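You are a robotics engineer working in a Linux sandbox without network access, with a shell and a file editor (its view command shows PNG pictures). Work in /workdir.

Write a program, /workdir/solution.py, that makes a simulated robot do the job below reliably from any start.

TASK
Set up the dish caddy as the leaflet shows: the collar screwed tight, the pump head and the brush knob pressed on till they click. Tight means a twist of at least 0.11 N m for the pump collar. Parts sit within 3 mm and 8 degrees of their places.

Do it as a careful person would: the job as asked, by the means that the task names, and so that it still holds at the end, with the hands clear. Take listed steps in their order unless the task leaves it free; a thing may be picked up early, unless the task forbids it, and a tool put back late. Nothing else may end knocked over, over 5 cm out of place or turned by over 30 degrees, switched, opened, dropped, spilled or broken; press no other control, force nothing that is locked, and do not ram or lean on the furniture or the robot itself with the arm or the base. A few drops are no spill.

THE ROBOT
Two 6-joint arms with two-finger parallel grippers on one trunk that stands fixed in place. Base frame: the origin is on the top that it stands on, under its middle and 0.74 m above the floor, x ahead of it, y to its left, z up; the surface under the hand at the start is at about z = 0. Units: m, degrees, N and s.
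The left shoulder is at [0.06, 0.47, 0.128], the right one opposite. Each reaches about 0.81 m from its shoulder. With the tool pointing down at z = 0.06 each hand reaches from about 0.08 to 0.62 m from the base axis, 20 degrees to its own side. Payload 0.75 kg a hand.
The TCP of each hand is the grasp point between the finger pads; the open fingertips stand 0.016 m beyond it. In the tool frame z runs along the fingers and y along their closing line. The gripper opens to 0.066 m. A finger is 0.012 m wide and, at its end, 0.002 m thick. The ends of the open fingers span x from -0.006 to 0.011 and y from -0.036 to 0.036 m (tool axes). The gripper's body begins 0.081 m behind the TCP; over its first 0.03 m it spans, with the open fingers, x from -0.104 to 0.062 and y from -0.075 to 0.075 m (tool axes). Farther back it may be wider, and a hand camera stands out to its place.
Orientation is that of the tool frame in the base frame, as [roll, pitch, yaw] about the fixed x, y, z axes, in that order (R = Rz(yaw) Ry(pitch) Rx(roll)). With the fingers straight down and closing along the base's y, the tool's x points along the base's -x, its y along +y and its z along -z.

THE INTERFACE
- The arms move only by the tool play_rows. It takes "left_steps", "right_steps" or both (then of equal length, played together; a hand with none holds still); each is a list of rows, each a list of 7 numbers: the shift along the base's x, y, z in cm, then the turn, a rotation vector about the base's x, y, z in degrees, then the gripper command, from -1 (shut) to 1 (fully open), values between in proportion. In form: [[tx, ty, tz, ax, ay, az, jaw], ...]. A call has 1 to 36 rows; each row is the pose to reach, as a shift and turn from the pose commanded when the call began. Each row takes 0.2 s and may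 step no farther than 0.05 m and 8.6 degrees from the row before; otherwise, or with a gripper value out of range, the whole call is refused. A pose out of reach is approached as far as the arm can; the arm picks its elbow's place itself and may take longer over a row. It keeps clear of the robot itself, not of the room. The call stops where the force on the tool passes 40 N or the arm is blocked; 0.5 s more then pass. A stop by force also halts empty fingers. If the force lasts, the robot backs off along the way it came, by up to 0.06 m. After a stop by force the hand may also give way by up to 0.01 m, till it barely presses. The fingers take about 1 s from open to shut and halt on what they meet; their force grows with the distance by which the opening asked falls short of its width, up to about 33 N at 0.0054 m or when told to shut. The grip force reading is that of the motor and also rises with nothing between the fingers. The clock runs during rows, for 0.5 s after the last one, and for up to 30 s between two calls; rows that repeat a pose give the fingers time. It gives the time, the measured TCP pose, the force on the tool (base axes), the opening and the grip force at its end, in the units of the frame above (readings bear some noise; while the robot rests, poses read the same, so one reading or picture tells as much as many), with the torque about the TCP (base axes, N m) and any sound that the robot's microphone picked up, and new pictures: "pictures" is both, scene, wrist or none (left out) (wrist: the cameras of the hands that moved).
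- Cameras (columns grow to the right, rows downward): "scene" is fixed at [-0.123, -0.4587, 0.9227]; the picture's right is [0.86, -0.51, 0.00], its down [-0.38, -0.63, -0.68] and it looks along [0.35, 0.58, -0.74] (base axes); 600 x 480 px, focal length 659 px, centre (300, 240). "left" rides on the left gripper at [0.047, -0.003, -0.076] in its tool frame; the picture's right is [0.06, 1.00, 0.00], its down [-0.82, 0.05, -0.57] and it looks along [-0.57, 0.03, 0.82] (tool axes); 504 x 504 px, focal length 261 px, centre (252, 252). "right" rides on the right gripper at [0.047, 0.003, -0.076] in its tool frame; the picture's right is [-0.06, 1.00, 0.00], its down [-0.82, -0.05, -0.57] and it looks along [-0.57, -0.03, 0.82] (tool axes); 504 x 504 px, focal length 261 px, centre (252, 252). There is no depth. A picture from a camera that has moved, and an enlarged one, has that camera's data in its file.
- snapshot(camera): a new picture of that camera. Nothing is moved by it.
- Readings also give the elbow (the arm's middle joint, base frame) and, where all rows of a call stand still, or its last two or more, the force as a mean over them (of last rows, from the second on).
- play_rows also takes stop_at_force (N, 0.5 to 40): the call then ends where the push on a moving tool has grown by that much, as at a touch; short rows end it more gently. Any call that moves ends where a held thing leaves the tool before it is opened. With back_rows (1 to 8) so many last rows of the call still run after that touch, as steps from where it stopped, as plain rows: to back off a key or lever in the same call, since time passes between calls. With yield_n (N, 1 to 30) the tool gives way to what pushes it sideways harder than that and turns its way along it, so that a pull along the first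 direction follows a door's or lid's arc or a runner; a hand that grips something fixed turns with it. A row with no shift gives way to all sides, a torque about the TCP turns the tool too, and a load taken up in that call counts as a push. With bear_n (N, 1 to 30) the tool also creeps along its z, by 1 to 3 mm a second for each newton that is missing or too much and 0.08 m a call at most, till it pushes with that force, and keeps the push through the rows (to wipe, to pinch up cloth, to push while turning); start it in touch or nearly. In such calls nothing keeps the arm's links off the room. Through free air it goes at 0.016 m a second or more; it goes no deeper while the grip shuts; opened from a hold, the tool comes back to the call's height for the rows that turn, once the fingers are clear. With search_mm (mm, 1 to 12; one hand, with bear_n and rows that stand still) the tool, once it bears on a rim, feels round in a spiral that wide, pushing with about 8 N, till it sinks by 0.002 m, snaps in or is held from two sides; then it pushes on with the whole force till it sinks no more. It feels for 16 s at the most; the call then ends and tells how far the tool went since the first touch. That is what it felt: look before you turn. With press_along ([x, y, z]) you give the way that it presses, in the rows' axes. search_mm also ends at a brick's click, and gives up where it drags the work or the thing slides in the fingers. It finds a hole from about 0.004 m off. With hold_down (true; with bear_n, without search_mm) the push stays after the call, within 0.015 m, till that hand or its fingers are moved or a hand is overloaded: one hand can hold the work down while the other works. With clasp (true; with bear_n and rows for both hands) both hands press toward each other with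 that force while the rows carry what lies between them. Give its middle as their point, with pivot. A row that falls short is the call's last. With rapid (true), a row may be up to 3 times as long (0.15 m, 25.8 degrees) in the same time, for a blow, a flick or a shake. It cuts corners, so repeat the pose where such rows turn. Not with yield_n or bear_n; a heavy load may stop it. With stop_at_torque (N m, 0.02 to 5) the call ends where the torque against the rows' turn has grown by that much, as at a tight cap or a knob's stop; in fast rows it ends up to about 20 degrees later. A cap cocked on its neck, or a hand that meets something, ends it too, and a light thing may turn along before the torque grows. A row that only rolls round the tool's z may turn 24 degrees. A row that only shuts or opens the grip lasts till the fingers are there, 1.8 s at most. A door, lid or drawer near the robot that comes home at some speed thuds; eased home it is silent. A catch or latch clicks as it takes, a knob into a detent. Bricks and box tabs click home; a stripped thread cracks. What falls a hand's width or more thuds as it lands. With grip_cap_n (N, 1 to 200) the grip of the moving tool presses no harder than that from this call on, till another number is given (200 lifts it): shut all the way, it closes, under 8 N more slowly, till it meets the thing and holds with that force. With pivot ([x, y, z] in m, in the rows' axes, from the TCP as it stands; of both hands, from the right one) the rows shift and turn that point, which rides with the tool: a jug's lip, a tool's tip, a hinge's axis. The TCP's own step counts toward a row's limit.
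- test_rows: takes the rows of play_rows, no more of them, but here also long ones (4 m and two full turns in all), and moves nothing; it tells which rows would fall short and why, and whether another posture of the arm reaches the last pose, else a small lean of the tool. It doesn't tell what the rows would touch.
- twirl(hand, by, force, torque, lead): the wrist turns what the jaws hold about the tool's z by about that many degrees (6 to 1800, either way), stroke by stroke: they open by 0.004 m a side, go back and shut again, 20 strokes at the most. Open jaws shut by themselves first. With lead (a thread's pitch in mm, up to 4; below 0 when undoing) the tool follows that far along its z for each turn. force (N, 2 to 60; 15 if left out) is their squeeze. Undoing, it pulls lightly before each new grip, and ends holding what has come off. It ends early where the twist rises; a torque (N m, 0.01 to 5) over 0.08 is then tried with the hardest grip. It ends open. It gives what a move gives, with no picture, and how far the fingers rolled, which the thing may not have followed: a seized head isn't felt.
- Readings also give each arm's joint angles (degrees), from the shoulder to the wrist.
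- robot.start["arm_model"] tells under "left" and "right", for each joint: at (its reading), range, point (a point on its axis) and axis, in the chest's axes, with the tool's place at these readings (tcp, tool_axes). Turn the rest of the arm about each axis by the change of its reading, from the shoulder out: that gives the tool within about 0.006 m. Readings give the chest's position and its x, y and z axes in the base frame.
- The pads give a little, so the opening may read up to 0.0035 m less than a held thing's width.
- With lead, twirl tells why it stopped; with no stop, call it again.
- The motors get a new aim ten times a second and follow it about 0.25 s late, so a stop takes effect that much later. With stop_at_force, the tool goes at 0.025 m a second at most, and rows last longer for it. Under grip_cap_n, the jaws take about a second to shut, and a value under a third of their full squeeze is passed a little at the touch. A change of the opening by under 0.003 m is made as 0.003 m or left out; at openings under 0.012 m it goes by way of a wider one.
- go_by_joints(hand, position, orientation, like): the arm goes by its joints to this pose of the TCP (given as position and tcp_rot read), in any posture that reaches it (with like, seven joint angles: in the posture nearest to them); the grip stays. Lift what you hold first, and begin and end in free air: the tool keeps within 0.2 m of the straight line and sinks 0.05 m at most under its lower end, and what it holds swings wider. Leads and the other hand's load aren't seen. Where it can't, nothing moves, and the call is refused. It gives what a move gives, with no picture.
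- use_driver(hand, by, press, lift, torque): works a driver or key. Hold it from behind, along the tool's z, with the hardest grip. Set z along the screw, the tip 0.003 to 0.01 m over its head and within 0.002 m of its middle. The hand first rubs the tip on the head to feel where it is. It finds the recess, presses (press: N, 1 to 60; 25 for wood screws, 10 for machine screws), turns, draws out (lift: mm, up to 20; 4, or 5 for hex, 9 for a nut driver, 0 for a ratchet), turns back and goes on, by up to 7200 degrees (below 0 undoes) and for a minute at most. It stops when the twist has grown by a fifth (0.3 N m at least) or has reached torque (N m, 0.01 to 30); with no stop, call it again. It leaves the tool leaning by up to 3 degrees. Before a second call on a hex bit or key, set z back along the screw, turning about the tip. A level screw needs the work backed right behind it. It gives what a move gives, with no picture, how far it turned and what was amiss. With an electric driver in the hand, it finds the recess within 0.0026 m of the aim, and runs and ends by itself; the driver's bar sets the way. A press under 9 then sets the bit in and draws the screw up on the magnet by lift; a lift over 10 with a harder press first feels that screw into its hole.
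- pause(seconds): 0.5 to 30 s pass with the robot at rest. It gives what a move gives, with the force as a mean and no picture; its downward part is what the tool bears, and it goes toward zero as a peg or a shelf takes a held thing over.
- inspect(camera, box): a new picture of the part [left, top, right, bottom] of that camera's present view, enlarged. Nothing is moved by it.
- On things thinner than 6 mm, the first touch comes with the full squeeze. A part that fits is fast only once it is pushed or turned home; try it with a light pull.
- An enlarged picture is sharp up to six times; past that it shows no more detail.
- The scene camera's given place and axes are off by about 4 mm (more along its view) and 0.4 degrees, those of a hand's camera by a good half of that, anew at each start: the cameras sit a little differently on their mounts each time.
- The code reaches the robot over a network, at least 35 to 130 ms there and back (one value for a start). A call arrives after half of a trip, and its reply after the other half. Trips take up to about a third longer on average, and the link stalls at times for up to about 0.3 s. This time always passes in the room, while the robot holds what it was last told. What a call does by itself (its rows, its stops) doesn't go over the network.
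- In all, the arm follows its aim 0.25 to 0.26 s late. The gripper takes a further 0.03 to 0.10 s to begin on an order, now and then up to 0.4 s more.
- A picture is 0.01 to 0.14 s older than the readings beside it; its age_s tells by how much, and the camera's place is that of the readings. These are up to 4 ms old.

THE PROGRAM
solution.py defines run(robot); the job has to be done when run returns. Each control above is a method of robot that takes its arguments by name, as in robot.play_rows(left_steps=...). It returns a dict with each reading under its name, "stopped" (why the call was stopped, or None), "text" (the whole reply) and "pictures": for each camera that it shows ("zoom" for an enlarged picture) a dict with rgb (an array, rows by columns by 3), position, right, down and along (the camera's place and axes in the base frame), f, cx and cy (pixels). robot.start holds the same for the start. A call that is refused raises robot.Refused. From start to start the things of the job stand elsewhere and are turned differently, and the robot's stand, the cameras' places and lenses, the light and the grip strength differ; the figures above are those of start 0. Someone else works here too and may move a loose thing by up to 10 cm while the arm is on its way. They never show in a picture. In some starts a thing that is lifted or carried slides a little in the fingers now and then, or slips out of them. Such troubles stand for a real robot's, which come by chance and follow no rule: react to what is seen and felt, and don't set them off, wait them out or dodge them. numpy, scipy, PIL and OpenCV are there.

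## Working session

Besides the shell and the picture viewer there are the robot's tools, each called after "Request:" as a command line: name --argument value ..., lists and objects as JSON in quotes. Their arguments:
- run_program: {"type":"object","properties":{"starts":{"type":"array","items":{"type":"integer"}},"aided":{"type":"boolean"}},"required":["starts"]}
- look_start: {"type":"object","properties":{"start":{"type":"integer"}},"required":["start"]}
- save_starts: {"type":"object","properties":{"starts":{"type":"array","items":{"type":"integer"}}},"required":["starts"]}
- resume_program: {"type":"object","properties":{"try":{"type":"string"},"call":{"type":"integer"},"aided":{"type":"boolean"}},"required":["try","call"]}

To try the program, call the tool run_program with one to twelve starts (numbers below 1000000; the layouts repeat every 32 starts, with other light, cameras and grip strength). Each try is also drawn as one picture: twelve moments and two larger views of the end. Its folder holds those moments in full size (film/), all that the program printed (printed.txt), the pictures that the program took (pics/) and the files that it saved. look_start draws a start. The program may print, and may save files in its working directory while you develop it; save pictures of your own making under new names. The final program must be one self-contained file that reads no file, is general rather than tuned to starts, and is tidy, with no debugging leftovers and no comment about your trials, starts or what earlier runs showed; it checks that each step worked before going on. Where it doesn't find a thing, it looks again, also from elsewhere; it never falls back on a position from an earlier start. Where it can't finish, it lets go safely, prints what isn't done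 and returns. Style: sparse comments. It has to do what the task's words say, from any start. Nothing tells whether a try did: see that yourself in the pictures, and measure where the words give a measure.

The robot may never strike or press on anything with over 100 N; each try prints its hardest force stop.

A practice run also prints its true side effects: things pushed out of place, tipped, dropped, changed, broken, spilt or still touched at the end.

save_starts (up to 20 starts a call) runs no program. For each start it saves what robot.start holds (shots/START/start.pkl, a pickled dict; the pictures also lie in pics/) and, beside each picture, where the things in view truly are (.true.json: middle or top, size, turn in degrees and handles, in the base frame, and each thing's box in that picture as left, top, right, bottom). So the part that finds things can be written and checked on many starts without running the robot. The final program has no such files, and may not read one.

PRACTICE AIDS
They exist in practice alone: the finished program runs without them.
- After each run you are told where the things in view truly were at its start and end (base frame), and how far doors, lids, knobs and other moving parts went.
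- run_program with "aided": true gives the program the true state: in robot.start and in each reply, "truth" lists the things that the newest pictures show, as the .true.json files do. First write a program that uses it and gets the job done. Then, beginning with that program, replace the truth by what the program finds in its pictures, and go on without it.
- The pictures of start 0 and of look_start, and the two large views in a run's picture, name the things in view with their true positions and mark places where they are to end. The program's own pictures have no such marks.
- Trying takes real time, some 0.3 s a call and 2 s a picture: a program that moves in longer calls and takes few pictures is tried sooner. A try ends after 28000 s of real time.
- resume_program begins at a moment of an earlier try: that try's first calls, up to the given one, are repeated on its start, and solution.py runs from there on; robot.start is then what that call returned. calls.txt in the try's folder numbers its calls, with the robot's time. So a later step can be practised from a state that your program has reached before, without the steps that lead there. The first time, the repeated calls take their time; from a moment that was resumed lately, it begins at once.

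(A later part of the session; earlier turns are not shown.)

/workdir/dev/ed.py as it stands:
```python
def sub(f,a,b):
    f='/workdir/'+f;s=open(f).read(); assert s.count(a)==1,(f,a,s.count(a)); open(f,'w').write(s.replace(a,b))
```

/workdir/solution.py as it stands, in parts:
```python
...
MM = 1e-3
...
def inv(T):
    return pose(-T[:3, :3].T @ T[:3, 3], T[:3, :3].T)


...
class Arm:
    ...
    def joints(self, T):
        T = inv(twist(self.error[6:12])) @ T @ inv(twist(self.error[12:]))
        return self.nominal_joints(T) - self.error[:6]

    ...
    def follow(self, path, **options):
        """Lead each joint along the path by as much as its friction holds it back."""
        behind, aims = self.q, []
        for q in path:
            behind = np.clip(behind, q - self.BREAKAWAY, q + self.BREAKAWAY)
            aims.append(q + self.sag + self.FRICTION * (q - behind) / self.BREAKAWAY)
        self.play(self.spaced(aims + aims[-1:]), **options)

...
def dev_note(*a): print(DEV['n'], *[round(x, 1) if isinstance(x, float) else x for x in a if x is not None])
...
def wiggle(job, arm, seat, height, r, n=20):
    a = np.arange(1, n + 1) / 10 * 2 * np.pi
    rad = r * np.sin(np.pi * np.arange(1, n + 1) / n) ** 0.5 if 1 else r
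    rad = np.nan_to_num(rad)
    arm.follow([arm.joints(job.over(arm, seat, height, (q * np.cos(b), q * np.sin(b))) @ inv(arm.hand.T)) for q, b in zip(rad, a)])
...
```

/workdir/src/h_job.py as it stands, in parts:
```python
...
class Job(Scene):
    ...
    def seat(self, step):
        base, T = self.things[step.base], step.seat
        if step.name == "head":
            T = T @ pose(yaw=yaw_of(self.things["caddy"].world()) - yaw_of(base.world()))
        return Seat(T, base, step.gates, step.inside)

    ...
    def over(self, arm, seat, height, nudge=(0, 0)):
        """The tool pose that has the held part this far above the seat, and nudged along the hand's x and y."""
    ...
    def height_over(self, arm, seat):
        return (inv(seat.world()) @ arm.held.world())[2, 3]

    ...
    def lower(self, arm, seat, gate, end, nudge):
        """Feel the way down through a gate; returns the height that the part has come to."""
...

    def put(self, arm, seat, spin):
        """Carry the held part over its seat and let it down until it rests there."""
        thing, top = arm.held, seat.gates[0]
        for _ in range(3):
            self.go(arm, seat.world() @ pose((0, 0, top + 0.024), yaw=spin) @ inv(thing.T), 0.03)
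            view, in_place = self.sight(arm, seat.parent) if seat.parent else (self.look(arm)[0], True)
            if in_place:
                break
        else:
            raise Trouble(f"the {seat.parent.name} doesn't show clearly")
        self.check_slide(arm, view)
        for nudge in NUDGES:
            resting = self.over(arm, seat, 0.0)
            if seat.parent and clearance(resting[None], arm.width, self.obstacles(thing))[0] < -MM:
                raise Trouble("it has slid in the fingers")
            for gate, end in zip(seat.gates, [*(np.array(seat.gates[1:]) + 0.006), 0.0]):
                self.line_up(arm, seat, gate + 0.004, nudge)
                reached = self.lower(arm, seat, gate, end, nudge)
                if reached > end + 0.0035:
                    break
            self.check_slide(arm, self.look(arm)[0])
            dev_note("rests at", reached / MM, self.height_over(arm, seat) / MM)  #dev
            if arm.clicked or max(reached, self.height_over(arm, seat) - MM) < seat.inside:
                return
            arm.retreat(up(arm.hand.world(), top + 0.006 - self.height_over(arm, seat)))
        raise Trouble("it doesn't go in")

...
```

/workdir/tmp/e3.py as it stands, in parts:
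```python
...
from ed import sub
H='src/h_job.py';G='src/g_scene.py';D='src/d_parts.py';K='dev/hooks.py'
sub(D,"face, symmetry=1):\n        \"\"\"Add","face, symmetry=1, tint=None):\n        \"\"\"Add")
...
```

```bash
cd /workdir/dev && python3 - <<'E'
from ed import sub
sub('src/h_job.py','''    def put(self, arm, seat, spin):
''','''    def wiggle(self, arm, seat):
        """Circle the held part on the rim that it has caught on."""
        height, angles = self.height_over(arm, seat) - 0.0025, np.linspace(0, 4 * np.pi, 21)[1:]
        radii = 0.0022 * np.sqrt(np.abs(np.sin(angles / 4)))
        arm.follow([arm.joints(self.over(arm, seat, height, nudge) @ inv(arm.hand.T))
                    for nudge in zip(radii * np.cos(angles), radii * np.sin(angles))])
        dev_note("wiggled", height / MM + 2.5, self.height_over(arm, seat) / MM)  #dev

    def put(self, arm, seat, spin):
''')
sub('src/h_job.py','''                reached = self.lower(arm, seat, gate, end, nudge)
                if reached > end + 0.0035:
''','''                reached = self.lower(arm, seat, gate, end, nudge)
                if arm.hold.clicks and seat.parent and not arm.clicked and reached > seat.inside:
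                    self.wiggle(arm, seat)
                    reached = self.lower(arm, seat, gate, end, nudge)
                if reached > end + 0.0035:
''')
E
cd /workdir; python3 build.py && python3 -c "import solution" && wc -l solution.py; cat src/g_scene.py
```

```text
2146 solution.py
from f_plan import *  #dev


# ------------------------------------------------------------------- scene

WORK_AREA = (0.24, 0.2), (0.3, 0.4)
SURVEY = ((-10, 0.16, 0.3, -10), (-20, 0.19, 0.36, 0), (-40, 0.16, 0.3, -10),
          (-60, 0.39, 0.3, -10), (-60, 0.43, 0.3, 10), (-80, 0.35, 0.3, -10))
SECOND_SURVEY = ((-75, 0.3, 0.22, 0, 90), (-70, 0.45, 0.2, 10, -90), (-55, 0.47, 0.2, 20, 90),
                 (-45, 0.4, 0.22, 0, 150), (-25, 0.33, 0.22, 0, -120), (0, 0.28, 0.22, 0, 100))
HAND_PLAY = spread(0.8, 0.8, 0.2, 0.2)
ON_TABLE = spread(2, 0.3, 0.05, 2)
ON_SEAT = spread(0.3, 0.15, 0.4, 0.4)
LOOSE = spread(1.5, 1.5, 1.5, 1.5)
IN_HAND = np.array([0.3 * MM, 0.3 * MM, 0.1 * MM, 0.4 * DEG, DEG, 1.5 * DEG])
SLIDING = IN_HAND * (10, 2, 25, 2, 4, 1.5)
DOUBTFUL, CONVINCING = 0.3, 0.45
STRETCHED = 21 * DEG


def best_first(ranked, good):
    """Fallen poses show fewer edges and fit easily, so a good mark of a standing part goes before them."""
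    return sorted(ranked, key=lambda entry: -entry[0] - (entry[0] > good and not entry[1].part.better))


def find_leaflet(views, side):
    """A leaflet shows as a long step from the table's grey up to white."""
    cell, span = 0.002, 210
    cells = grid((0.5, 0.25 * side), (0.1, 0.32), cell, 0.0)
    rises, counts = 0.0, 0.5
    for view in views:
        pixels = view.pixels(cells)
        seen = view.shows(pixels) & (np.linalg.norm(cells - view.camera.world()[:3, 3], axis=2) < view.range)
        light, both = view.colours(pixels)[..., 2], seen[:, 4:] & seen[:, :-4]
        rises = rises + np.clip(light[:, 4:] - light[:, :-4], -0.1, 0.35) * (light[:, :-4] > -0.6) * both
        counts = counts + both
    score = ndimage.uniform_filter1d(rises / counts, span, axis=0)[span // 2:-span // 2]
    row = score.max(axis=1).argmax()
    column = np.argmax(score[row] > 0.7 * score[row].max())
    return [leaflet_fixture(*cells[row + span // 2, column + 3, :2])] if score.max() > 0.03 else []


class Scene:
    """Where the things are, as far as the pictures have shown."""

    def __init__(self, robot):
        self.left, self.right = self.arms = Arm(robot, "left"), Arm(robot, "right")
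        self.margin, self.leaflets, self.things = 12, [], {}
        self.body = robot_fixtures(self.arms, self.margin)
        self.robot = robot  #dev

    def obstacles(self, *but):
        things = [thing for thing in self.things.values() if not set(but) & set(thing.chain())]
        return self.body + self.leaflets + things

    def cut_margin(self):
        """Plan closer to the robot's body; its own guard still keeps the arms off it."""
        self.margin = max(self.margin - 5, 0)
        self.body = robot_fixtures(self.arms, self.margin)

    def picture(self, arm):
        arm.play([arm.aim], pictures="wrist")
        return View(arm.reply["pictures"][arm.side], Frame(arm.mount, arm.hand), arm.width)

    def go(self, arm, target, floor=0.15):
        if arm.q[2] < STRETCHED and not arm.held and arm.hand.world()[2, 3] > 0.2:
            arm.fold()
        stations = route(arm, target, self.obstacles(arm.held), floor)
        arm.hand.T = np.eye(4)
        arm.travel(*stations)

    def view_from(self, arm, target):
        self.go(arm, target, 0.17)
        return self.picture(arm)

    def views_round(self, arm, thing, height=0.17):
        poses = []
        for roll in (-100, 0, 100):
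            with contextlib.suppress(Trouble):
                poses.append(self.overhead(arm, thing.world()[:3, 3], height, roll))
        return [self.view_from(arm, T) for T in poses]

    def station(self, arm, bearing, radius, height, lean, roll=0):
        """A tool pose by its bearing from the shoulder; the right arm's is mirrored."""
        above = pose(arm.shoulder * (1, 1, 0), yaw=bearing * DEG * np.sign(arm.shoulder[1]))
        return above @ pose((radius, 0, height), turn((0, -lean * DEG, 0))) @ DOWN @ pose(yaw=roll * DEG)

    def overhead(self, arm, point, height, roll):
        """A pose over the point, or as near to that as reach and the obstacles allow."""
        x, y = point[:2] - arm.shoulder[:2]
        for inward in np.arange(0, 0.2, 0.02):
            T = self.station(arm, np.arctan2(y, x) / DEG * np.sign(arm.shoulder[1]), np.hypot(x, y) - inward,
                             height, 150 * inward, roll)
            if arm.allows(arm.joints(T)) and clearance(T[None], OPEN, self.obstacles(arm.held), arm.held)[0] > 0.025:
                return T
        raise Trouble("no place to look from")

    def plumb(self, arm, place):
        """A pose with the camera straight over a place, so that heights don't shift what it shows there."""
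        poses = np.array([pose((*place, 0.24), turn((0, 0, yaw * DEG)) @ turn((0, lean * DEG, 0))) @ DOWN
                          @ pose(-arm.mount[:3, 3]) for yaw in range(0, 360, 15) for lean in (14, 24)])
        cost = posture_costs(arm, [(poses, OPEN)], self.obstacles())
        return poses[np.argmin(cost + np.nan_to_num(np.abs(arm.joints(poses) - arm.q).max(axis=1)) / 2)]

    def park(self, arm):
        if not arm.parked:
            self.go(arm, self.station(arm, 0, 0.27, 0.3, 0), 0.27)
            arm.parked = True

    def measure_mount(self, arm):
        pictures = []
        for opening in (0.012, 0.035, OPEN):
            arm.grip(opening, pictures="wrist")
            pictures.append((arm.reply["pictures"][arm.side], arm.width))
        arm.mount = find_mount(pictures, inv(arm.links(arm.q)[-1]) @ placement(pictures[-1][0]))

    def candidates(self, part, views, centre, half):
        """Supposed places of a part with their marks, the best first."""
        found, known = [], self.things.get(part.name)
        riders = [thing for thing in self.things.values() if known in thing.chain()[1:]]
        others = [thing for thing in self.things.values() if known not in thing.chain()]
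        for view in views:
            for T in stencil_of(part).search(view, centre, half):
                thing = Thing(part, T)
                load = [Thing(rider.part, inv(known.world()) @ rider.world(), thing) for rider in riders]
                mark, seen = judge(view, thing, others + load)
                found.append((mark * min(1.0, 0.25 + seen), thing, view))
        return sorted(found, key=lambda entry: -entry[0])

    def sightings(self, view, things):
        found = []
        for thing in things:
            edges = visible_edges(view, thing, self.things.values())
            edges = edges[~view.dazzled(view.pixels(apply(thing.world(), edges[:, :3])))]
            if len(edges) > 8:
                found.append((view, thing, edges))
        return found

    def anchor(self, view, thing):
        """Set a view's hand so that the thing shows where it is known to be."""
        hand, fits = view.camera.parent, [(0.5, np.eye(4), None)]
        for mark, seen, _ in self.candidates(thing.part, [view], thing.T[:2, 3], (0.06, 0.06)):
            spin = wrap(yaw_of(seen.T) - yaw_of(thing.T), 2 * np.pi / (thing.part.symmetry or 360))
            if mark > 0.2 and abs(spin) < 20 * DEG:
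                shown = seen.T @ pose(yaw=yaw_of(thing.T) + spin - yaw_of(seen.T))
                hand.T = inv(hand.parent.world()) @ thing.T @ inv(shown) @ hand.parent.world()
                matches = refine(self.sightings(view, [thing]), {hand: (hand.T, spread(10, 10, 3, 3))}, (6, 4, 3, 2))
                fits += [(mark_of([match]), hand.T, match) for match in matches if len(match.weight) > 60]
        _, hand.T, match = max(fits, key=lambda fit: fit[0])
        return match

    def priors(self, arm, views, things):
        priors = {arm: (np.zeros(18), arm.ERROR_SPREAD)}
        priors.update({view.camera.parent: (np.eye(4), HAND_PLAY / 2) for view in views})
        priors.update({thing: (levelled(thing.T), spread(30, 0.01, 0.01, 10)) for thing in things})
        return priors

    def reconcile(self, arm, matches, free):
        for scale in (30, 1.5):
            solve(matches, self.priors(arm, [match.view for match in matches], free), scale)

    def gauge(self, arm, views, thing, free=()):
        """Calibrate the arm on a thing, leaving out the views that disagree with the rest."""
        matches = []
        for match in filter(None, (self.anchor(view, thing) for view in views)):
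            matches.append(match)
            self.reconcile(arm, matches, free)
        while len(matches) > 2:
            marks = [mark_of([match]) for match in matches]
            if min(marks) > 0.75 * np.median(marks):
                break
            matches.pop(np.argmin(marks)).view.camera.parent.T = np.eye(4)
            self.reconcile(arm, matches, free)
        dev_note("gauged", len(matches), "of", len(views), [round(100 * mark_of([match])) for match in matches])  #dev
        if len(matches) < 2:
            arm.error = np.zeros(18)
            raise Trouble(f"the {thing.name} doesn't show well enough")

    def survey(self, stations):
        arm, self.things = self.left, {}
        self.park(self.right)
        self.go(arm, self.station(arm, *SURVEY[0]), 0.27)
        self.measure_mount(arm)
        views = [self.view_from(arm, self.station(arm, *place)) for place in stations]
        found = self.candidates(PARTS["caddy"], views, *WORK_AREA)
        if not found:
            raise Trouble("the caddy isn't in sight")
        _, caddy, first = found[0]
        caddy.T, self.things["caddy"] = levelled(caddy.T), caddy
        views.sort(key=lambda view: view is not first)
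        views += [self.view_from(arm, self.overhead(arm, caddy.T[:3, 3], height, roll))
                  for height, roll in ((0.22, -120), (0.19, 100))]
        self.gauge(arm, views, caddy, [caddy])
        self.identify([part for part in PARTS.values() if part.name not in ("caddy", "pump")], views, *WORK_AREA)
        standing = [thing for thing in self.things.values() if not thing.parent]
        sightings = [entry for view in views for entry in self.sightings(view, standing)]
        refine(sightings, self.priors(arm, views, standing), (5, 4, 3, 2, 2))
        self.recentre(arm, [view.camera.parent.parent.q for view in views])
        self.leaflets = find_leaflet(views, 1) + find_leaflet(views, -1)

    def recentre(self, arm, postures):
        """Pictures don't fix the scene as a whole, so lay it where the arm's readings need the least correction."""
        read = np.array([arm.links(q)[-1][:2, 3] for q in postures])
        fitted = np.array([arm.tool(q)[:2, 3] for q in postures])
        spin = np.angle(np.vdot(*((points - points.mean(axis=0)) @ (1, 1j) for points in (fitted, read))))
        T = pose((*read.mean(axis=0), 0), yaw=spin) @ pose((*-fitted.mean(axis=0), 0))
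        arm.error = np.r_[arm.error[:6], untwist(T @ twist(arm.error[6:12])), arm.error[12:]]
        for thing in self.standing():
            thing.T = T @ thing.T

    def identify(self, parts, views, centre, half):
        """Give each part the place that most views agree on, and no place to two things."""
        ranked, wanted = [], {part.name for part in parts}
        for part in parts:
            for mark, thing, _ in self.candidates(part, views, centre, half)[:5]:
                marks = [(mark, 1.0)] + [self.opinion(view, thing) for view in views if
                                         np.linalg.norm(view.camera.world()[:3, 3] - thing.T[:3, 3]) < view.range]
                marks, seen = np.array(marks).T
                ranked.append(((mark + marks @ seen / seen.sum()) / 2, thing))
                dev_note("  maybe", part.name, part.poses.index(part) if part in part.poses else 0, round(100 * ranked[-1][0]), thing.T[:2, 3] / MM) if len(wanted) == 1 else 0  #dev
        for mark, thing in best_first(ranked, CONVINCING + 0.05):
            taken = any(other.shape.distance(apply(inv(other.world()), thing.T[:3, 3] + (0, 0, 0.01))) < 0.012
                        for other in self.standing(wanted) + self.leaflets)
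            if thing.name in wanted and not taken and mark > DOUBTFUL:
                wanted.remove(thing.name)
                self.enter(thing)
                dev_note("found", thing.name, round(100 * mark), thing.T[:2, 3] / MM)  #dev
        return not wanted

    def standing(self, but=()):
        return [thing for thing in self.things.values() if not thing.parent and thing.name not in but]

    def enter(self, found):
        thing = self.things.setdefault(found.name, found)
        thing.part = found.part
        thing.attach(None)
        period = 2 * np.pi / (thing.part.symmetry or 360)
        thing.T = levelled(found.T) @ pose(yaw=period * round((yaw_of(thing.T) - yaw_of(found.T)) / period))
        if thing.name == "holder" and "pump" not in self.things:
            self.things["pump"] = Thing(PARTS["pump"], IN_HOLDER, thing)

    def opinion(self, view, thing):
        trial, known = Thing(thing.part, thing.T), self.things.get(thing.name)
        others = [other for other in self.things.values() if known not in other.chain()]
        mark, seen = judge(view, trial, others)
        if thing.name in ("holder", "brush") and "pump" not in self.things:
            pump, shown = judge(view, Thing(PARTS["pump"], trial.T @ IN_HOLDER), [trial])
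            if shown:
                mark += (pump - 0.3) * (0.6 if thing.name == "holder" else -0.6)
        return mark, seen

    def find(self, name):
        """Look for a thing round its last place, then all over the table."""
        arm, views, parts = self.left, [], PARTS[name].poses
        if name in self.things:
            views = self.views_round(arm, self.things[name], 0.19 + 0.1 * bool(arm.held))
            if self.identify(parts, views, self.things[name].world()[:2, 3], (0.13, 0.13)):
                return
        for stations in (SURVEY, SECOND_SURVEY):
            views += [self.view_from(arm, self.station(arm, *place)) for place in stations]
            if self.identify(parts, views, *WORK_AREA):
                return
        raise Trouble(f"the {name} isn't in sight")

    def agreement(self, views, thing):
        """Fit a supposed thing to all the views at once; returns its mark."""
        others = [other for other in self.things.values() if other.name != thing.name]
        priors = {thing: (levelled(thing.T), ON_TABLE)}
        for view in views:
            view.camera.parent.T = np.eye(4)
            priors[view.camera.parent] = np.eye(4), HAND_PLAY / 2
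        sightings = [(view, thing, visible_edges(view, thing, others)) for view in views]
        return mark_of(refine([entry for entry in sightings if len(entry[2]) > 8], priors, (6, 4, 3, 2)))

    def tell_pose(self, thing):
        """Look at a part from three sides to tell how it lies."""
        views = self.views_round(self.left, thing)
        found = [found for part in thing.part.poses
                 for _, found, _ in self.candidates(part, views, thing.T[:2, 3], (0.04, 0.04))[:6]]
        ranked = [(self.agreement(views, each), each) for each in found]
        dev_note("poses", *[f"{each.part.poses.index(each.part)}:{mark:.2f}" for mark, each in sorted(ranked, key=lambda e: -e[0])[:8]])  #dev
        if ranked:
            self.enter(best_first(ranked, CONVINCING + 0.15)[0][1])

    def belief(self, thing):
        """The pose that a thing is expected in, and how far it may be from that."""
        if thing.home is not None:
            return thing.home, ON_SEAT if isinstance(thing.parent, Thing) else IN_HAND
        if thing.parent or tilt_of(thing.T) > 3 * DEG:
            return thing.T, LOOSE
        return levelled(thing.T), ON_TABLE

    def look(self, arm):
        """Take a picture and fit the hand and the things in it; returns the view and the things' marks."""
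        view = self.picture(arm)
        if arm.has_lost_hold():
            raise Trouble(f"the {arm.held.name} slipped out")
        if arm.held:
            arm.held.squeeze(arm.width)
        return view, self.fit(arm, view)

    def fit(self, arm, view):
        near = [thing for thing in self.things.values()
                if np.linalg.norm(thing.world()[:2, 3] - arm.hand.world()[:2, 3]) < 0.18]
        sightings = self.sightings(view, near)
        before = {thing: thing.T for _, thing, _ in sightings}
        priors = {arm.hand: (np.eye(4), HAND_PLAY), **{thing: self.belief(thing) for thing in before}}
        refine(sightings, priors, (8, 6, 4, 3))
        marks = {match.frame: mark_of([match]) for match in refine(self.sightings(view, before), priors, (2, 2))}
        for thing, T in before.items():
            if marks.get(thing, 0) < DOUBTFUL:
                thing.T = T
        dev_look(self, arm, view, marks)  #dev
        return marks

    def refit(self, view, thing, starts, freedom=2 * LOOSE):
        """Fit a thing and its riders from each of these poses in its parent; keep the best and return its mark."""
        thing.T, tried = starts[0], []
        sightings = self.sightings(view, [other for other in self.things.values() if thing in other.chain()])
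        if not sightings:
            return 0.0
        for T in starts:
            thing.T = T
            mark = mark_of(refine(sightings, {thing: (T, freedom)}, (6, 4, 2)))
            tried.append((mark - 0.05 * bool(tried), thing.T))
        mark, T = max(tried, key=lambda entry: entry[0])
        thing.T = T if mark > DOUBTFUL else starts[0]
        return mark
```

Request:
run_program --starts '[204,212,192,201,206,205,198,193,196,218,219,220]' --aided true

```text
start 204: the program ran to its end; ended at 1623 s after 765 calls; force stops 0; side effects: none; picture: runs/035_start204/film.png
truly, at the start (base frame, m): stoneware caddy middle [0.339, 0.142, 0.017], turned 8.0 degrees; amber soap bottle middle [0.374, 0.302, 0.052], turned 114.0 degrees; soap pump middle [0.235, 0.376, 0.068], turned -100.0 degrees; drip cup middle [0.38, 0.411, 0.013], turned 60.0 degrees; pot brush middle [0.139, 0.194, 0.023], turned -112.0 degrees; sponge basket middle [0.316, 0.021, 0.023], turned 177.0 degrees; dry orange sponge middle [0.365, -0.078, 0.036], turned 108.0 degrees; pump collar middle [0.289, 0.25, 0.008], turned 105.0 degrees; brush knob middle [0.172, -0.052, 0.014], turned 145.0 degrees; wooden pump holder middle [0.235, 0.376, 0.023], turned -100.0 degrees; bean hopper middle [0.215, -0.165, 0.017], turned -90.0 degrees; knurled grind nut middle [0.3, -0.17, 0.005], turned -90.0 degrees; burr shaft middle [0.365, -0.18, 0.052], turned -90.0 degrees; dish caddy leaflet middle [0.564, 0.16, 0.133], turned -90.0 degrees; mill case middle [0.315, -0.29, 0.037], turned -90.0 degrees; grounds drawer middle [0.195, -0.292, 0.018], turned 0.0 degrees
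truly, at the end (base frame, m): stoneware caddy middle [0.339, 0.143, 0.017], turned 9.0 degrees; amber soap bottle middle [0.277, 0.133, 0.058], turned 99.0 degrees; drip cup middle [0.344, 0.143, 0.033], turned 14.0 degrees; pot brush middle [0.344, 0.142, 0.046], turned -62.0 degrees; sponge basket middle [0.406, 0.154, 0.029], turned 9.0 degrees; dry orange sponge middle [0.407, 0.154, 0.045], turned 9.0 degrees; pump collar middle [0.277, 0.133, 0.106], turned 105.0 degrees; pump head middle [0.279, 0.121, 0.138], turned 9.0 degrees; brush knob middle [0.344, 0.142, 0.073], turned 109.0 degrees; burr ring middle [0.355, -0.415, 0.012], turned -90.0 degrees; wooden pump holder middle [0.236, 0.375, 0.023], turned -100.0 degrees; shaft bridge middle [0.275, -0.42, 0.008], turned -90.0 degrees; mill crank middle [0.205, -0.427, 0.019], turned -90.0 degrees; mill case middle [0.315, -0.29, 0.037], turned -90.0 degrees; coarse strainer middle [0.25, 0.67, 0.019], turned -90.0 degrees; coffee mill leaflet middle [0.564, -0.29, 0.133], turned -90.0 degrees
308 basket: stopped in row 11 (left hand): the held thing left the tool; the commanded pose is now the measured on
322 basket: the arm falls short
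349 basket: the grip missed it
670 sponge: it doesn't sit right
688 sponge: it has slid in the fingers
765 The caddy is set up.

start 212: the program ran to its end; ended at 695 s after 397 calls; force stops 0; side effects: none; picture: runs/035_start212/film.png
truly, at the start (base frame, m): stoneware caddy middle [0.305, 0.16, 0.017], turned -90.0 degrees; amber soap bottle middle [0.206, 0.277, 0.052], turned -92.0 degrees; soap pump middle [0.354, 0.378, 0.068], turned -79.0 degrees; drip cup middle [0.324, 0.471, 0.013], turned 88.0 degrees; pot brush middle [0.353, -0.012, 0.023], turned 23.0 degrees; sponge basket middle [0.097, 0.021, 0.023], turned 10.0 degrees; dry orange sponge middle [0.229, -0.015, 0.036], turned -19.0 degrees; pump collar middle [0.172, 0.377, 0.008], turned -96.0 degrees; pump head middle [0.416, 0.13, 0.009], turned -137.0 degrees; brush knob middle [0.166, 0.189, 0.014], turned 42.0 degrees; wooden pump holder middle [0.354, 0.378, 0.023], turned -79.0 degrees; bean hopper middle [0.215, -0.165, 0.017], turned -90.0 degrees; knurled grind nut middle [0.3, -0.17, 0.005], turned -90.0 degrees; burr shaft middle [0.365, -0.18, 0.052], turned -90.0 degrees; mill case middle [0.315, -0.29, 0.037], turned -90.0 degrees; dish caddy leaflet middle [0.564, 0.16, 0.133], turned -90.0 degrees
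truly, at the end (base frame, m): stoneware caddy middle [0.306, 0.159, 0.017], turned -90.0 degrees; amber soap bottle middle [0.306, 0.223, 0.058], turned -90.0 degrees; soap pump middle [0.306, 0.222, 0.079], turned -110.0 degrees; drip cup middle [0.306, 0.155, 0.033], turned 30.0 degrees; pot brush middle [0.305, 0.155, 0.046], turned -97.0 degrees; sponge basket middle [0.306, 0.091, 0.029], turned 90.0 degrees; dry orange sponge middle [0.306, 0.092, 0.045], turned 90.0 degrees; pump collar middle [0.306, 0.223, 0.106], turned -167.0 degrees; pump head middle [0.294, 0.222, 0.139], turned -90.0 degrees; brush knob middle [0.305, 0.155, 0.073], turned 77.0 degrees; wooden pump holder middle [0.355, 0.379, 0.023], turned -79.0 degrees; burr ring middle [0.355, -0.415, 0.012], turned -90.0 degrees; shaft bridge middle [0.275, -0.42, 0.008], turned -90.0 degrees; mill crank middle [0.205, -0.427, 0.019], turned -90.0 degrees; mill case middle [0.315, -0.29, 0.037], turned -90.0 degrees; coarse strainer middle [0.25, 0.67, 0.019], turned -90.0 degrees
397 The caddy is set up.

start 192: the program ran to its end; ended at 723 s after 405 calls; force stops 0; side effects: none; picture: runs/035_start192/film.png
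truly, at the start (base frame, m): stoneware caddy middle [0.341, 0.173, 0.017], turned -99.0 degrees; amber soap bottle middle [0.367, 0.381, 0.052], turned -152.0 degrees; soap pump middle [0.241, 0.318, 0.068], turned -87.0 degrees; drip cup middle [0.45, 0.041, 0.013], turned -90.0 degrees; pot brush middle [0.19, 0.078, 0.023], turned 93.0 degrees; sponge basket middle [0.204, -0.063, 0.023], turned -106.0 degrees; dry orange sponge middle [0.359, 0.012, 0.036], turned -25.0 degrees; pump collar middle [0.449, 0.34, 0.008], turned -163.0 degrees; pump head middle [0.229, 0.159, 0.009], turned -87.0 degrees; brush knob middle [0.462, -0.088, 0.014], turned 104.0 degrees; burr ring middle [0.405, -0.415, 0.012], turned -90.0 degrees; shaft bridge middle [0.325, -0.42, 0.008], turned -90.0 degrees; mill case middle [0.365, -0.29, 0.037], turned -90.0 degrees; wooden pump holder middle [0.241, 0.318, 0.023], turned -87.0 degrees; coffee mill leaflet middle [0.614, -0.29, 0.133], turned -90.0 degrees; grounds drawer middle [0.245, -0.292, 0.018], turned 0.0 degrees
truly, at the end (base frame, m): stoneware caddy middle [0.342, 0.172, 0.017], turned -99.0 degrees; amber soap bottle middle [0.353, 0.235, 0.058], turned 171.0 degrees; soap pump middle [0.352, 0.235, 0.079], turned -86.0 degrees; drip cup middle [0.341, 0.168, 0.033], turned 30.0 degrees; pot brush middle [0.341, 0.167, 0.046], turned 107.0 degrees; sponge basket middle [0.33, 0.105, 0.029], turned -99.0 degrees; dry orange sponge middle [0.331, 0.105, 0.045], turned 81.0 degrees; pump collar middle [0.353, 0.235, 0.106], turned -131.0 degrees; pump head middle [0.34, 0.237, 0.138], turned -99.0 degrees; brush knob middle [0.341, 0.167, 0.073], turned -158.0 degrees; mill crank middle [0.255, -0.427, 0.019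], turned -90.0 degrees; shaft bridge middle [0.325, -0.42, 0.008], turned -90.0 degrees; burr ring middle [0.405, -0.415, 0.012], turned -90.0 degrees; mill case middle [0.365, -0.29, 0.037], turned -90.0 degrees; wooden pump holder middle [0.241, 0.318, 0.023], turned -87.0 degrees; grounds drawer middle [0.245, -0.292, 0.018], turned 0.0 degrees
405 The caddy is set up.

start 201: the program ran to its end; ended at 680 s after 370 calls; force stops 0; side effects: none; picture: runs/035_start201/film.png
truly, at the start (base frame, m): stoneware caddy middle [0.293, 0.155, 0.017], turned -90.0 degrees; amber soap bottle middle [0.375, 0.352, 0.052], turned 108.0 degrees; soap pump middle [0.179, 0.348, 0.068], turned -75.0 degrees; drip cup middle [0.083, 0.149, 0.013], turned 176.0 degrees; pot brush middle [0.388, 0.159, 0.023], turned -132.0 degrees; sponge basket middle [0.178, -0.078, 0.023], turned -97.0 degrees; dry orange sponge middle [0.148, 0.05, 0.036], turned 78.0 degrees; pump collar middle [0.181, 0.137, 0.008], turned -170.0 degrees; pump head middle [0.297, 0.294, 0.009], turned 59.0 degrees; brush knob middle [0.215, -0.017, 0.014], turned -92.0 degrees; burr ring middle [0.355, -0.415, 0.012], turned -90.0 degrees; mill case middle [0.315, -0.29, 0.037], turned -90.0 degrees; coffee mill leaflet middle [0.564, -0.29, 0.133], turned -90.0 degrees; grounds drawer middle [0.195, -0.292, 0.018], turned 0.0 degrees; burr shaft middle [0.365, -0.18, 0.052], turned -90.0 degrees; wooden pump holder middle [0.18, 0.348, 0.023], turned -75.0 degrees
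truly, at the end (base frame, m): stoneware caddy middle [0.293, 0.155, 0.017], turned -90.0 degrees; amber soap bottle middle [0.294, 0.218, 0.058], turned 90.0 degrees; soap pump middle [0.294, 0.218, 0.079], turned -43.0 degrees; drip cup middle [0.293, 0.151, 0.033], turned -171.0 degrees; pot brush middle [0.292, 0.152, 0.046], turned -94.0 degrees; sponge basket middle [0.294, 0.086, 0.029], turned -90.0 degrees; dry orange sponge middle [0.294, 0.087, 0.045], turned 90.0 degrees; pump collar middle [0.294, 0.218, 0.106], turned -149.0 degrees; pump head middle [0.281, 0.218, 0.138], turned -89.0 degrees; brush knob middle [0.292, 0.152, 0.073], turned -176.0 degrees; burr ring middle [0.355, -0.415, 0.012], turned -90.0 degrees; shaft bridge middle [0.275, -0.42, 0.008], turned -90.0 degrees; mill case middle [0.315, -0.29, 0.037], turned -90.0 degrees; wooden pump holder middle [0.18, 0.348, 0.023], turned -75.0 degrees; coffee mill leaflet middle [0.564, -0.29, 0.133], turned -90.0 degrees; coarse strainer middle [0.25, 0.67, 0.019], turned -90.0 degrees
370 The caddy is set up.

start 206: the program ran to its end; ended at 724 s after 390 calls; force stops 0; side effects: none; picture: runs/035_start206/film.png
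truly, at the start (base frame, m): stoneware caddy middle [0.23, 0.156, 0.017], turned -3.0 degrees; amber soap bottle middle [0.307, 0.055, 0.052], turned 9.0 degrees; soap pump middle [0.399, 0.315, 0.068], turned -83.0 degrees; drip cup middle [0.045, 0.174, 0.013], turned 77.0 degrees; pot brush middle [0.108, -0.096, 0.023], turned 178.0 degrees; sponge basket middle [0.126, 0.035, 0.023], turned 34.0 degrees; dry orange sponge middle [0.268, -0.064, 0.036], turned 64.0 degrees; pump collar middle [0.309, 0.432, 0.008], turned -96.0 degrees; pump head middle [0.158, 0.329, 0.009], turned -41.0 degrees; brush knob middle [0.33, 0.351, 0.014], turned 53.0 degrees; burr ring middle [0.355, -0.415, 0.012], turned -90.0 degrees; mill case middle [0.315, -0.29, 0.037], turned -90.0 degrees; coffee mill leaflet middle [0.564, -0.29, 0.133], turned -90.0 degrees; grounds drawer middle [0.195, -0.292, 0.018], turned 0.0 degrees; wooden pump holder middle [0.399, 0.315, 0.023], turned -83.0 degrees; burr shaft middle [0.365, -0.18, 0.052], turned -90.0 degrees
truly, at the end (base frame, m): stoneware caddy middle [0.23, 0.155, 0.017], turned -3.0 degrees; amber soap bottle middle [0.167, 0.157, 0.058], turned -3.0 degrees; soap pump middle [0.167, 0.158, 0.079], turned -108.0 degrees; drip cup middle [0.235, 0.154, 0.033], turned -141.0 degrees; pot brush middle [0.235, 0.155, 0.046], turned 132.0 degrees; sponge basket middle [0.299, 0.152, 0.029], turned -3.0 degrees; dry orange sponge middle [0.3, 0.152, 0.045], turned -2.0 degrees; pump collar middle [0.167, 0.157, 0.106], turned 175.0 degrees; pump head middle [0.167, 0.145, 0.138], turned -2.0 degrees; brush knob middle [0.235, 0.155, 0.073], turned 129.0 degrees; burr ring middle [0.355, -0.415, 0.012], turned -90.0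 degrees; shaft bridge middle [0.275, -0.42, 0.008], turned -90.0 degrees; mill case middle [0.315, -0.29, 0.037], turned -90.0 degrees; wooden pump holder middle [0.399, 0.315, 0.023], turned -83.0 degrees; coarse strainer middle [0.25, 0.67, 0.019], turned -90.0 degrees; coffee mill leaflet middle [0.564, -0.29, 0.133], turned -90.0 degrees
390 The caddy is set up.

start 205: the program ran to its end; ended at 1254 s after 570 calls; force stops 0; side effects: none; picture: runs/035_start205/film.png
truly, at the start (base frame, m): stoneware caddy middle [0.301, 0.098, 0.017], turned 83.0 degrees; amber soap bottle middle [0.027, 0.302, 0.052], turned -110.0 degrees; soap pump middle [0.226, 0.325, 0.068], turned -71.0 degrees; drip cup middle [0.32, 0.28, 0.013], turned -19.0 degrees; pot brush middle [0.058, 0.119, 0.023], turned -112.0 degrees; sponge basket middle [0.1, -0.047, 0.023], turned -8.0 degrees; dry orange sponge middle [0.4, 0.208, 0.036], turned 164.0 degrees; pump collar middle [0.178, 0.181, 0.008], turned -126.0 degrees; pump head middle [0.219, 0.26, 0.009], turned -79.0 degrees; brush knob middle [0.282, -0.049, 0.014], turned -165.0 degrees; burr ring middle [0.355, -0.415, 0.012], turned -90.0 degrees; shaft bridge middle [0.275, -0.42, 0.008], turned -90.0 degrees; mill case middle [0.315, -0.29, 0.037], turned -90.0 degrees; mill crank middle [0.205, -0.427, 0.019], turned -90.0 degrees; coffee mill leaflet middle [0.564, -0.29, 0.133], turned -90.0 degrees; wooden pump holder middle [0.226, 0.325, 0.023], turned -71.0 degrees
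truly, at the end (base frame, m): stoneware caddy middle [0.304, 0.094, 0.017], turned 80.0 degrees; amber soap bottle middle [0.294, 0.032, 0.058], turned -10.0 degrees; drip cup middle [0.305, 0.098, 0.033], turned 62.0 degrees; pot brush middle [0.304, 0.098, 0.046], turned -57.0 degrees; sponge basket middle [0.311, 0.162, 0.043], turned 80.0 degrees; dry orange sponge middle [0.331, 0.133, 0.08], turned 41.0 degrees; pump collar middle [0.294, 0.032, 0.111], turned 27.0 degrees; pump head middle [0.29, 0.019, 0.139], turned -15.0 degrees; brush knob middle [0.304, 0.098, 0.073], turned -97.0 degrees; burr ring middle [0.355, -0.415, 0.012], turned -90.0 degrees; shaft bridge middle [0.275, -0.42, 0.008], turned -90.0 degrees; mill crank middle [0.205, -0.427, 0.019], turned -90.0 degrees; mill case middle [0.315, -0.29, 0.037], turned -90.0 degrees; wooden pump holder middle [0.227, 0.325, 0.023], turned -71.0 degrees; coarse strainer middle [0.25, 0.67, 0.019], turned -90.0 degrees; coffee mill leaflet middle [0.564, -0.29, 0.133], turned -90.0 degrees
435 sponge: it doesn't sit right
486 sponge: it doesn't sit right
496 sponge: the grip missed it
517 sponge: the grip missed it
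528 sponge: the grip missed it
537 sponge: the grip missed it
567 sponge: it doesn't show clearly
568 Stopped: the sponge could not be fitted
570 Not done: sponge

start 198: the program ran to its end; ended at 681 s after 379 calls; force stops 0; side effects: none; picture: runs/035_start198/film.png
truly, at the start (base frame, m): stoneware caddy middle [0.344, 0.183, 0.017], turned 13.0 degrees; amber soap bottle middle [0.395, 0.358, 0.052], turned 58.0 degrees; soap pump middle [0.264, 0.359, 0.068], turned -98.0 degrees; drip cup middle [0.084, 0.235, 0.013], turned 69.0 degrees; pot brush middle [0.19, 0.185, 0.023], turned 117.0 degrees; sponge basket middle [0.317, 0.021, 0.023], turned -74.0 degrees; dry orange sponge middle [0.291, -0.093, 0.036], turned -179.0 degrees; pump collar middle [0.156, 0.058, 0.008], turned 179.0 degrees; pump head middle [0.412, 0.053, 0.009], turned 93.0 degrees; brush knob middle [0.09, 0.002, 0.014], turned 108.0 degrees; burr ring middle [0.355, -0.415, 0.012], turned -90.0 degrees; shaft bridge middle [0.275, -0.42, 0.008], turned -90.0 degrees; wooden pump holder middle [0.264, 0.359, 0.023], turned -98.0 degrees; mill case middle [0.315, -0.29, 0.037], turned -90.0 degrees; coffee mill leaflet middle [0.564, -0.29, 0.133], turned -90.0 degrees; mill crank middle [0.205, -0.427, 0.019], turned -90.0 degrees
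truly, at the end (base frame, m): stoneware caddy middle [0.345, 0.182, 0.017], turned 13.0 degrees; amber soap bottle middle [0.283, 0.168, 0.058], turned 13.0 degrees; soap pump middle [0.283, 0.168, 0.079], turned -129.0 degrees; drip cup middle [0.349, 0.182, 0.033], turned 146.0 degrees; pot brush middle [0.349, 0.183, 0.046], turned -85.0 degrees; sponge basket middle [0.412, 0.196, 0.029], turned -167.0 degrees; dry orange sponge middle [0.412, 0.197, 0.045], turned -167.0 degrees; pump collar middle [0.283, 0.168, 0.106], turned -168.0 degrees; pump head middle [0.286, 0.155, 0.138], turned 13.0 degrees; brush knob middle [0.349, 0.183, 0.073], turned 141.0 degrees; burr ring middle [0.355, -0.415, 0.012], turned -90.0 degrees; shaft bridge middle [0.275, -0.42, 0.008], turned -90.0 degrees; wooden pump holder middle [0.264, 0.359, 0.023], turned -98.0 degrees; mill crank middle [0.205, -0.427, 0.019], turned -90.0 degrees; mill case middle [0.315, -0.29, 0.037], turned -90.0 degrees; coarse strainer middle [0.25, 0.67, 0.019], turned -90.0 degrees
379 The caddy is set up.

start 193: the program ran to its end; ended at 701 s after 389 calls; force stops 0; side effects: none; picture: runs/035_start193/film.png
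truly, at the start (base frame, m): stoneware caddy middle [0.327, 0.169, 0.017], turned -90.0 degrees; amber soap bottle middle [0.33, 0.488, 0.052], turned 4.0 degrees; soap pump middle [0.394, 0.396, 0.068], turned -64.0 degrees; drip cup middle [0.262, 0.372, 0.013], turned -5.0 degrees; pot brush middle [0.45, 0.125, 0.023], turned 58.0 degrees; sponge basket middle [0.431, -0.003, 0.023], turned -85.0 degrees; dry orange sponge middle [0.323, 0.019, 0.036], turned 58.0 degrees; pump collar middle [0.464, 0.366, 0.008], turned -3.0 degrees; pump head middle [0.233, 0.247, 0.009], turned 89.0 degrees; brush knob middle [0.176, -0.011, 0.014], turned 74.0 degrees; burr ring middle [0.405, -0.365, 0.012], turned -90.0 degrees; shaft bridge middle [0.325, -0.37, 0.008], turned -90.0 degrees; mill crank middle [0.255, -0.377, 0.019], turned -90.0 degrees; wooden pump holder middle [0.394, 0.396, 0.023], turned -64.0 degrees; mill case middle [0.365, -0.24, 0.037], turned -90.0 degrees; coarse strainer middle [0.3, 0.72, 0.019], turned -90.0 degrees
truly, at the end (base frame, m): stoneware caddy middle [0.328, 0.169, 0.017], turned -91.0 degrees; amber soap bottle middle [0.329, 0.232, 0.058], turned -1.0 degrees; drip cup middle [0.329, 0.165, 0.033], turned -44.0 degrees; pot brush middle [0.329, 0.165, 0.046], turned 122.0 degrees; sponge basket middle [0.327, 0.1, 0.029], turned 89.0 degrees; dry orange sponge middle [0.327, 0.1, 0.045], turned 89.0 degrees; pump collar middle [0.329, 0.232, 0.106], turned 95.0 degrees; pump head middle [0.317, 0.233, 0.138], turned -91.0 degrees; brush knob middle [0.329, 0.165, 0.073], turned -31.0 degrees; wooden pump holder middle [0.394, 0.396, 0.023], turned -65.0 degrees; mill crank middle [0.255, -0.377, 0.019], turned -90.0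 degrees; shaft bridge middle [0.325, -0.37, 0.008], turned -90.0 degrees; burr ring middle [0.405, -0.365, 0.012], turned -90.0 degrees; mill case middle [0.365, -0.24, 0.037], turned -90.0 degrees; grounds drawer middle [0.245, -0.242, 0.018], turned 0.0 degrees; coarse strainer middle [0.3, 0.72, 0.019], turned -90.0 degrees
389 The caddy is set up.

start 196: the program ran to its end; ended at 660 s after 371 calls; force stops 0; side effects: none; picture: runs/035_start196/film.png
truly, at the start (base frame, m): stoneware caddy middle [0.195, 0.225, 0.017], turned 2.0 degrees; amber soap bottle middle [0.344, 0.139, 0.052], turned 91.0 degrees; soap pump middle [0.213, 0.392, 0.068], turned -102.0 degrees; drip cup middle [0.447, 0.358, 0.013], turned -101.0 degrees; pot brush middle [0.135, 0.051, 0.023], turned 52.0 degrees; sponge basket middle [0.443, 0.063, 0.023], turned 99.0 degrees; dry orange sponge middle [0.308, -0.042, 0.036], turned -74.0 degrees; pump collar middle [0.231, 0.087, 0.008], turned -78.0 degrees; pump head middle [0.338, 0.242, 0.009], turned 59.0 degrees; brush knob middle [0.219, 0.031, 0.014], turned -17.0 degrees; burr ring middle [0.405, -0.365, 0.012], turned -90.0 degrees; shaft bridge middle [0.325, -0.37, 0.008], turned -90.0 degrees; mill crank middle [0.255, -0.377, 0.019], turned -90.0 degrees; wooden pump holder middle [0.213, 0.391, 0.023], turned -102.0 degrees; mill case middle [0.365, -0.24, 0.037], turned -90.0 degrees; coffee mill leaflet middle [0.614, -0.24, 0.133], turned -90.0 degrees
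truly, at the end (base frame, m): stoneware caddy middle [0.195, 0.224, 0.017], turned 2.0 degrees; amber soap bottle middle [0.132, 0.222, 0.058], turned 92.0 degrees; drip cup middle [0.199, 0.224, 0.033], turned -27.0 degrees; pot brush middle [0.198, 0.224, 0.046], turned 63.0 degrees; sponge basket middle [0.263, 0.226, 0.029], turned -178.0 degrees; dry orange sponge middle [0.263, 0.227, 0.045], turned -178.0 degrees; pump collar middle [0.132, 0.222, 0.106], turned -94.0 degrees; pump head middle [0.133, 0.209, 0.138], turned 4.0 degrees; brush knob middle [0.198, 0.224, 0.073], turned -145.0 degrees; mill crank middle [0.255, -0.377, 0.019], turned -90.0 degrees; wooden pump holder middle [0.213, 0.391, 0.023], turned -102.0 degrees; shaft bridge middle [0.325, -0.37, 0.008], turned -90.0 degrees; burr ring middle [0.405, -0.365, 0.012], turned -90.0 degrees; mill case middle [0.365, -0.24, 0.037], turned -90.0 degrees; coarse strainer middle [0.3, 0.72, 0.019], turned -90.0 degrees; grounds drawer middle [0.245, -0.242, 0.018], turned 0.0 degrees
371 The caddy is set up.

start 218: the program ran to its end; ended at 737 s after 405 calls; force stops 0; side effects: none; picture: runs/035_start218/film.png
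truly, at the start (base frame, m): stoneware caddy middle [0.369, 0.162, 0.017], turned 74.0 degrees; amber soap bottle middle [0.403, 0.331, 0.052], turned -29.0 degrees; soap pump middle [0.243, 0.287, 0.068], turned -68.0 degrees; drip cup middle [0.194, 0.119, 0.013], turned 157.0 degrees; pot brush middle [0.101, 0.108, 0.023], turned -81.0 degrees; sponge basket middle [0.343, 0.002, 0.023], turned -82.0 degrees; dry orange sponge middle [0.186, 0.01, 0.036], turned -79.0 degrees; pump collar middle [0.375, 0.435, 0.008], turned 28.0 degrees; pump head middle [0.253, 0.471, 0.009], turned -143.0 degrees; brush knob middle [0.259, 0.369, 0.014], turned 99.0 degrees; burr ring middle [0.355, -0.415, 0.012], turned -90.0 degrees; shaft bridge middle [0.275, -0.42, 0.008], turned -90.0 degrees; mill case middle [0.315, -0.29, 0.037], turned -90.0 degrees; mill crank middle [0.205, -0.427, 0.019], turned -90.0 degrees; coffee mill leaflet middle [0.564, -0.29, 0.133], turned -90.0 degrees; wooden pump holder middle [0.243, 0.287, 0.023], turned -68.0 degrees
truly, at the end (base frame, m): stoneware caddy middle [0.37, 0.161, 0.017], turned 74.0 degrees; amber soap bottle middle [0.352, 0.099, 0.058], turned -106.0 degrees; drip cup middle [0.371, 0.164, 0.033], turned -97.0 degrees; pot brush middle [0.371, 0.165, 0.046], turned 51.0 degrees; sponge basket middle [0.389, 0.225, 0.029], turned -106.0 degrees; dry orange sponge middle [0.388, 0.227, 0.045], turned 74.0 degrees; pump collar middle [0.352, 0.099, 0.106], turned -21.0 degrees; pump head middle [0.364, 0.095, 0.139], turned 74.0 degrees; brush knob middle [0.371, 0.165, 0.073], turned 24.0 degrees; burr ring middle [0.355, -0.415, 0.012], turned -90.0 degrees; shaft bridge middle [0.275, -0.42, 0.008],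 turned -90.0 degrees; mill crank middle [0.205, -0.427, 0.019], turned -90.0 degrees; mill case middle [0.315, -0.29, 0.037], turned -90.0 degrees; wooden pump holder middle [0.244, 0.285, 0.023], turned -68.0 degrees; coarse strainer middle [0.25, 0.67, 0.019], turned -90.0 degrees; coffee mill leaflet middle [0.564, -0.29, 0.133], turned -90.0 degrees
405 The caddy is set up.

start 219: the program ran to its end; ended at 745 s after 412 calls; force stops 0; side effects: none; picture: runs/035_start219/film.png
truly, at the start (base frame, m): stoneware caddy middle [0.343, 0.196, 0.017], turned 72.0 degrees; amber soap bottle middle [0.207, 0.438, 0.052], turned 7.0 degrees; soap pump middle [0.354, 0.384, 0.068], turned -76.0 degrees; drip cup middle [0.14, 0.354, 0.013], turned -76.0 degrees; pot brush middle [0.364, -0.005, 0.023], turned -81.0 degrees; sponge basket middle [0.107, 0.197, 0.023], turned -111.0 degrees; dry orange sponge middle [0.264, 0.034, 0.036], turned 110.0 degrees; pump collar middle [0.358, 0.457, 0.008], turned 108.0 degrees; pump head middle [0.427, 0.384, 0.009], turned -111.0 degrees; brush knob middle [0.434, 0.007, 0.014], turned -64.0 degrees; wooden pump holder middle [0.354, 0.384, 0.023], turned -76.0 degrees; burr ring middle [0.405, -0.365, 0.012], turned -90.0 degrees; shaft bridge middle [0.325, -0.37, 0.008], turned -90.0 degrees; mill case middle [0.365, -0.24, 0.037], turned -90.0 degrees; dish caddy leaflet middle [0.592, 0.24, 0.133], turned -94.0 degrees; coffee mill leaflet middle [0.614, -0.24, 0.133], turned -90.0 degrees
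truly, at the end (base frame, m): stoneware caddy middle [0.344, 0.194, 0.017], turned 72.0 degrees; amber soap bottle middle [0.324, 0.133, 0.058], turned -108.0 degrees; drip cup middle [0.345, 0.198, 0.033], turned 5.0 degrees; pot brush middle [0.345, 0.197, 0.046], turned -130.0 degrees; sponge basket middle [0.365, 0.259, 0.029], turned -108.0 degrees; dry orange sponge middle [0.364, 0.259, 0.045], turned -108.0 degrees; pump collar middle [0.324, 0.133, 0.106], turned 8.0 degrees; pump head middle [0.336, 0.129, 0.138], turned 72.0 degrees; brush knob middle [0.345, 0.197, 0.073], turned -88.0 degrees; wooden pump holder middle [0.354, 0.384, 0.023], turned -76.0 degrees; mill crank middle [0.255, -0.377, 0.019], turned -90.0 degrees; shaft bridge middle [0.325, -0.37, 0.008], turned -90.0 degrees; burr ring middle [0.405, -0.365, 0.012], turned -90.0 degrees; mill case middle [0.365, -0.24, 0.037], turned -90.0 degrees; grounds drawer middle [0.245, -0.242, 0.018], turned 0.0 degrees; coarse strainer middle [0.3, 0.72, 0.019], turned -90.0 degrees
412 The caddy is set up.

start 220: the program ran to its end; ended at 717 s after 411 calls; force stops 0; side effects: none; picture: runs/035_start220/film.png
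truly, at the start (base frame, m): stoneware caddy middle [0.284, 0.17, 0.017], turned 167.0 degrees; amber soap bottle middle [0.276, 0.439, 0.052], turned 161.0 degrees; soap pump middle [0.225, 0.287, 0.068], turned -111.0 degrees; drip cup middle [0.093, 0.276, 0.013], turned 21.0 degrees; pot brush middle [0.045, 0.114, 0.023], turned -3.0 degrees; sponge basket middle [0.291, 0.032, 0.023], turned 34.0 degrees; dry orange sponge middle [0.192, -0.065, 0.036], turned -177.0 degrees; pump collar middle [0.081, 0.002, 0.008], turned -8.0 degrees; pump head middle [0.319, 0.324, 0.009], turned -114.0 degrees; brush knob middle [0.389, -0.02, 0.014], turned 168.0 degrees; burr ring middle [0.355, -0.415, 0.012], turned -90.0 degrees; shaft bridge middle [0.275, -0.42, 0.008], turned -90.0 degrees; mill case middle [0.315, -0.29, 0.037], turned -90.0 degrees; coffee mill leaflet middle [0.564, -0.29, 0.133], turned -90.0 degrees; mill crank middle [0.205, -0.427, 0.019], turned -90.0 degrees; wooden pump holder middle [0.225, 0.286, 0.023], turned -111.0 degrees
truly, at the end (base frame, m): stoneware caddy middle [0.285, 0.169, 0.017], turned 167.0 degrees; amber soap bottle middle [0.347, 0.153, 0.058], turned 167.0 degrees; drip cup middle [0.282, 0.17, 0.033], turned -62.0 degrees; pot brush middle [0.282, 0.17, 0.046], turned -160.0 degrees; sponge basket middle [0.219, 0.184, 0.029], turned -13.0 degrees; dry orange sponge middle [0.219, 0.186, 0.045], turned 167.0 degrees; pump collar middle [0.347, 0.153, 0.106], turned -63.0 degrees; pump head middle [0.351, 0.165, 0.138], turned 166.0 degrees; brush knob middle [0.282, 0.17, 0.073], turned 174.0 degrees; burr ring middle [0.355, -0.415, 0.012], turned -90.0 degrees; shaft bridge middle [0.275, -0.42, 0.008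], turned -90.0 degrees; mill crank middle [0.205, -0.427, 0.019], turned -90.0 degrees; mill case middle [0.315, -0.29, 0.037], turned -90.0 degrees; wooden pump holder middle [0.225, 0.287, 0.023], turned -111.0 degrees; coarse strainer middle [0.25, 0.67, 0.019], turned -90.0 degrees; coffee mill leaflet middle [0.564, -0.29, 0.133], turned -90.0 degrees
411 The caddy is set up.
```

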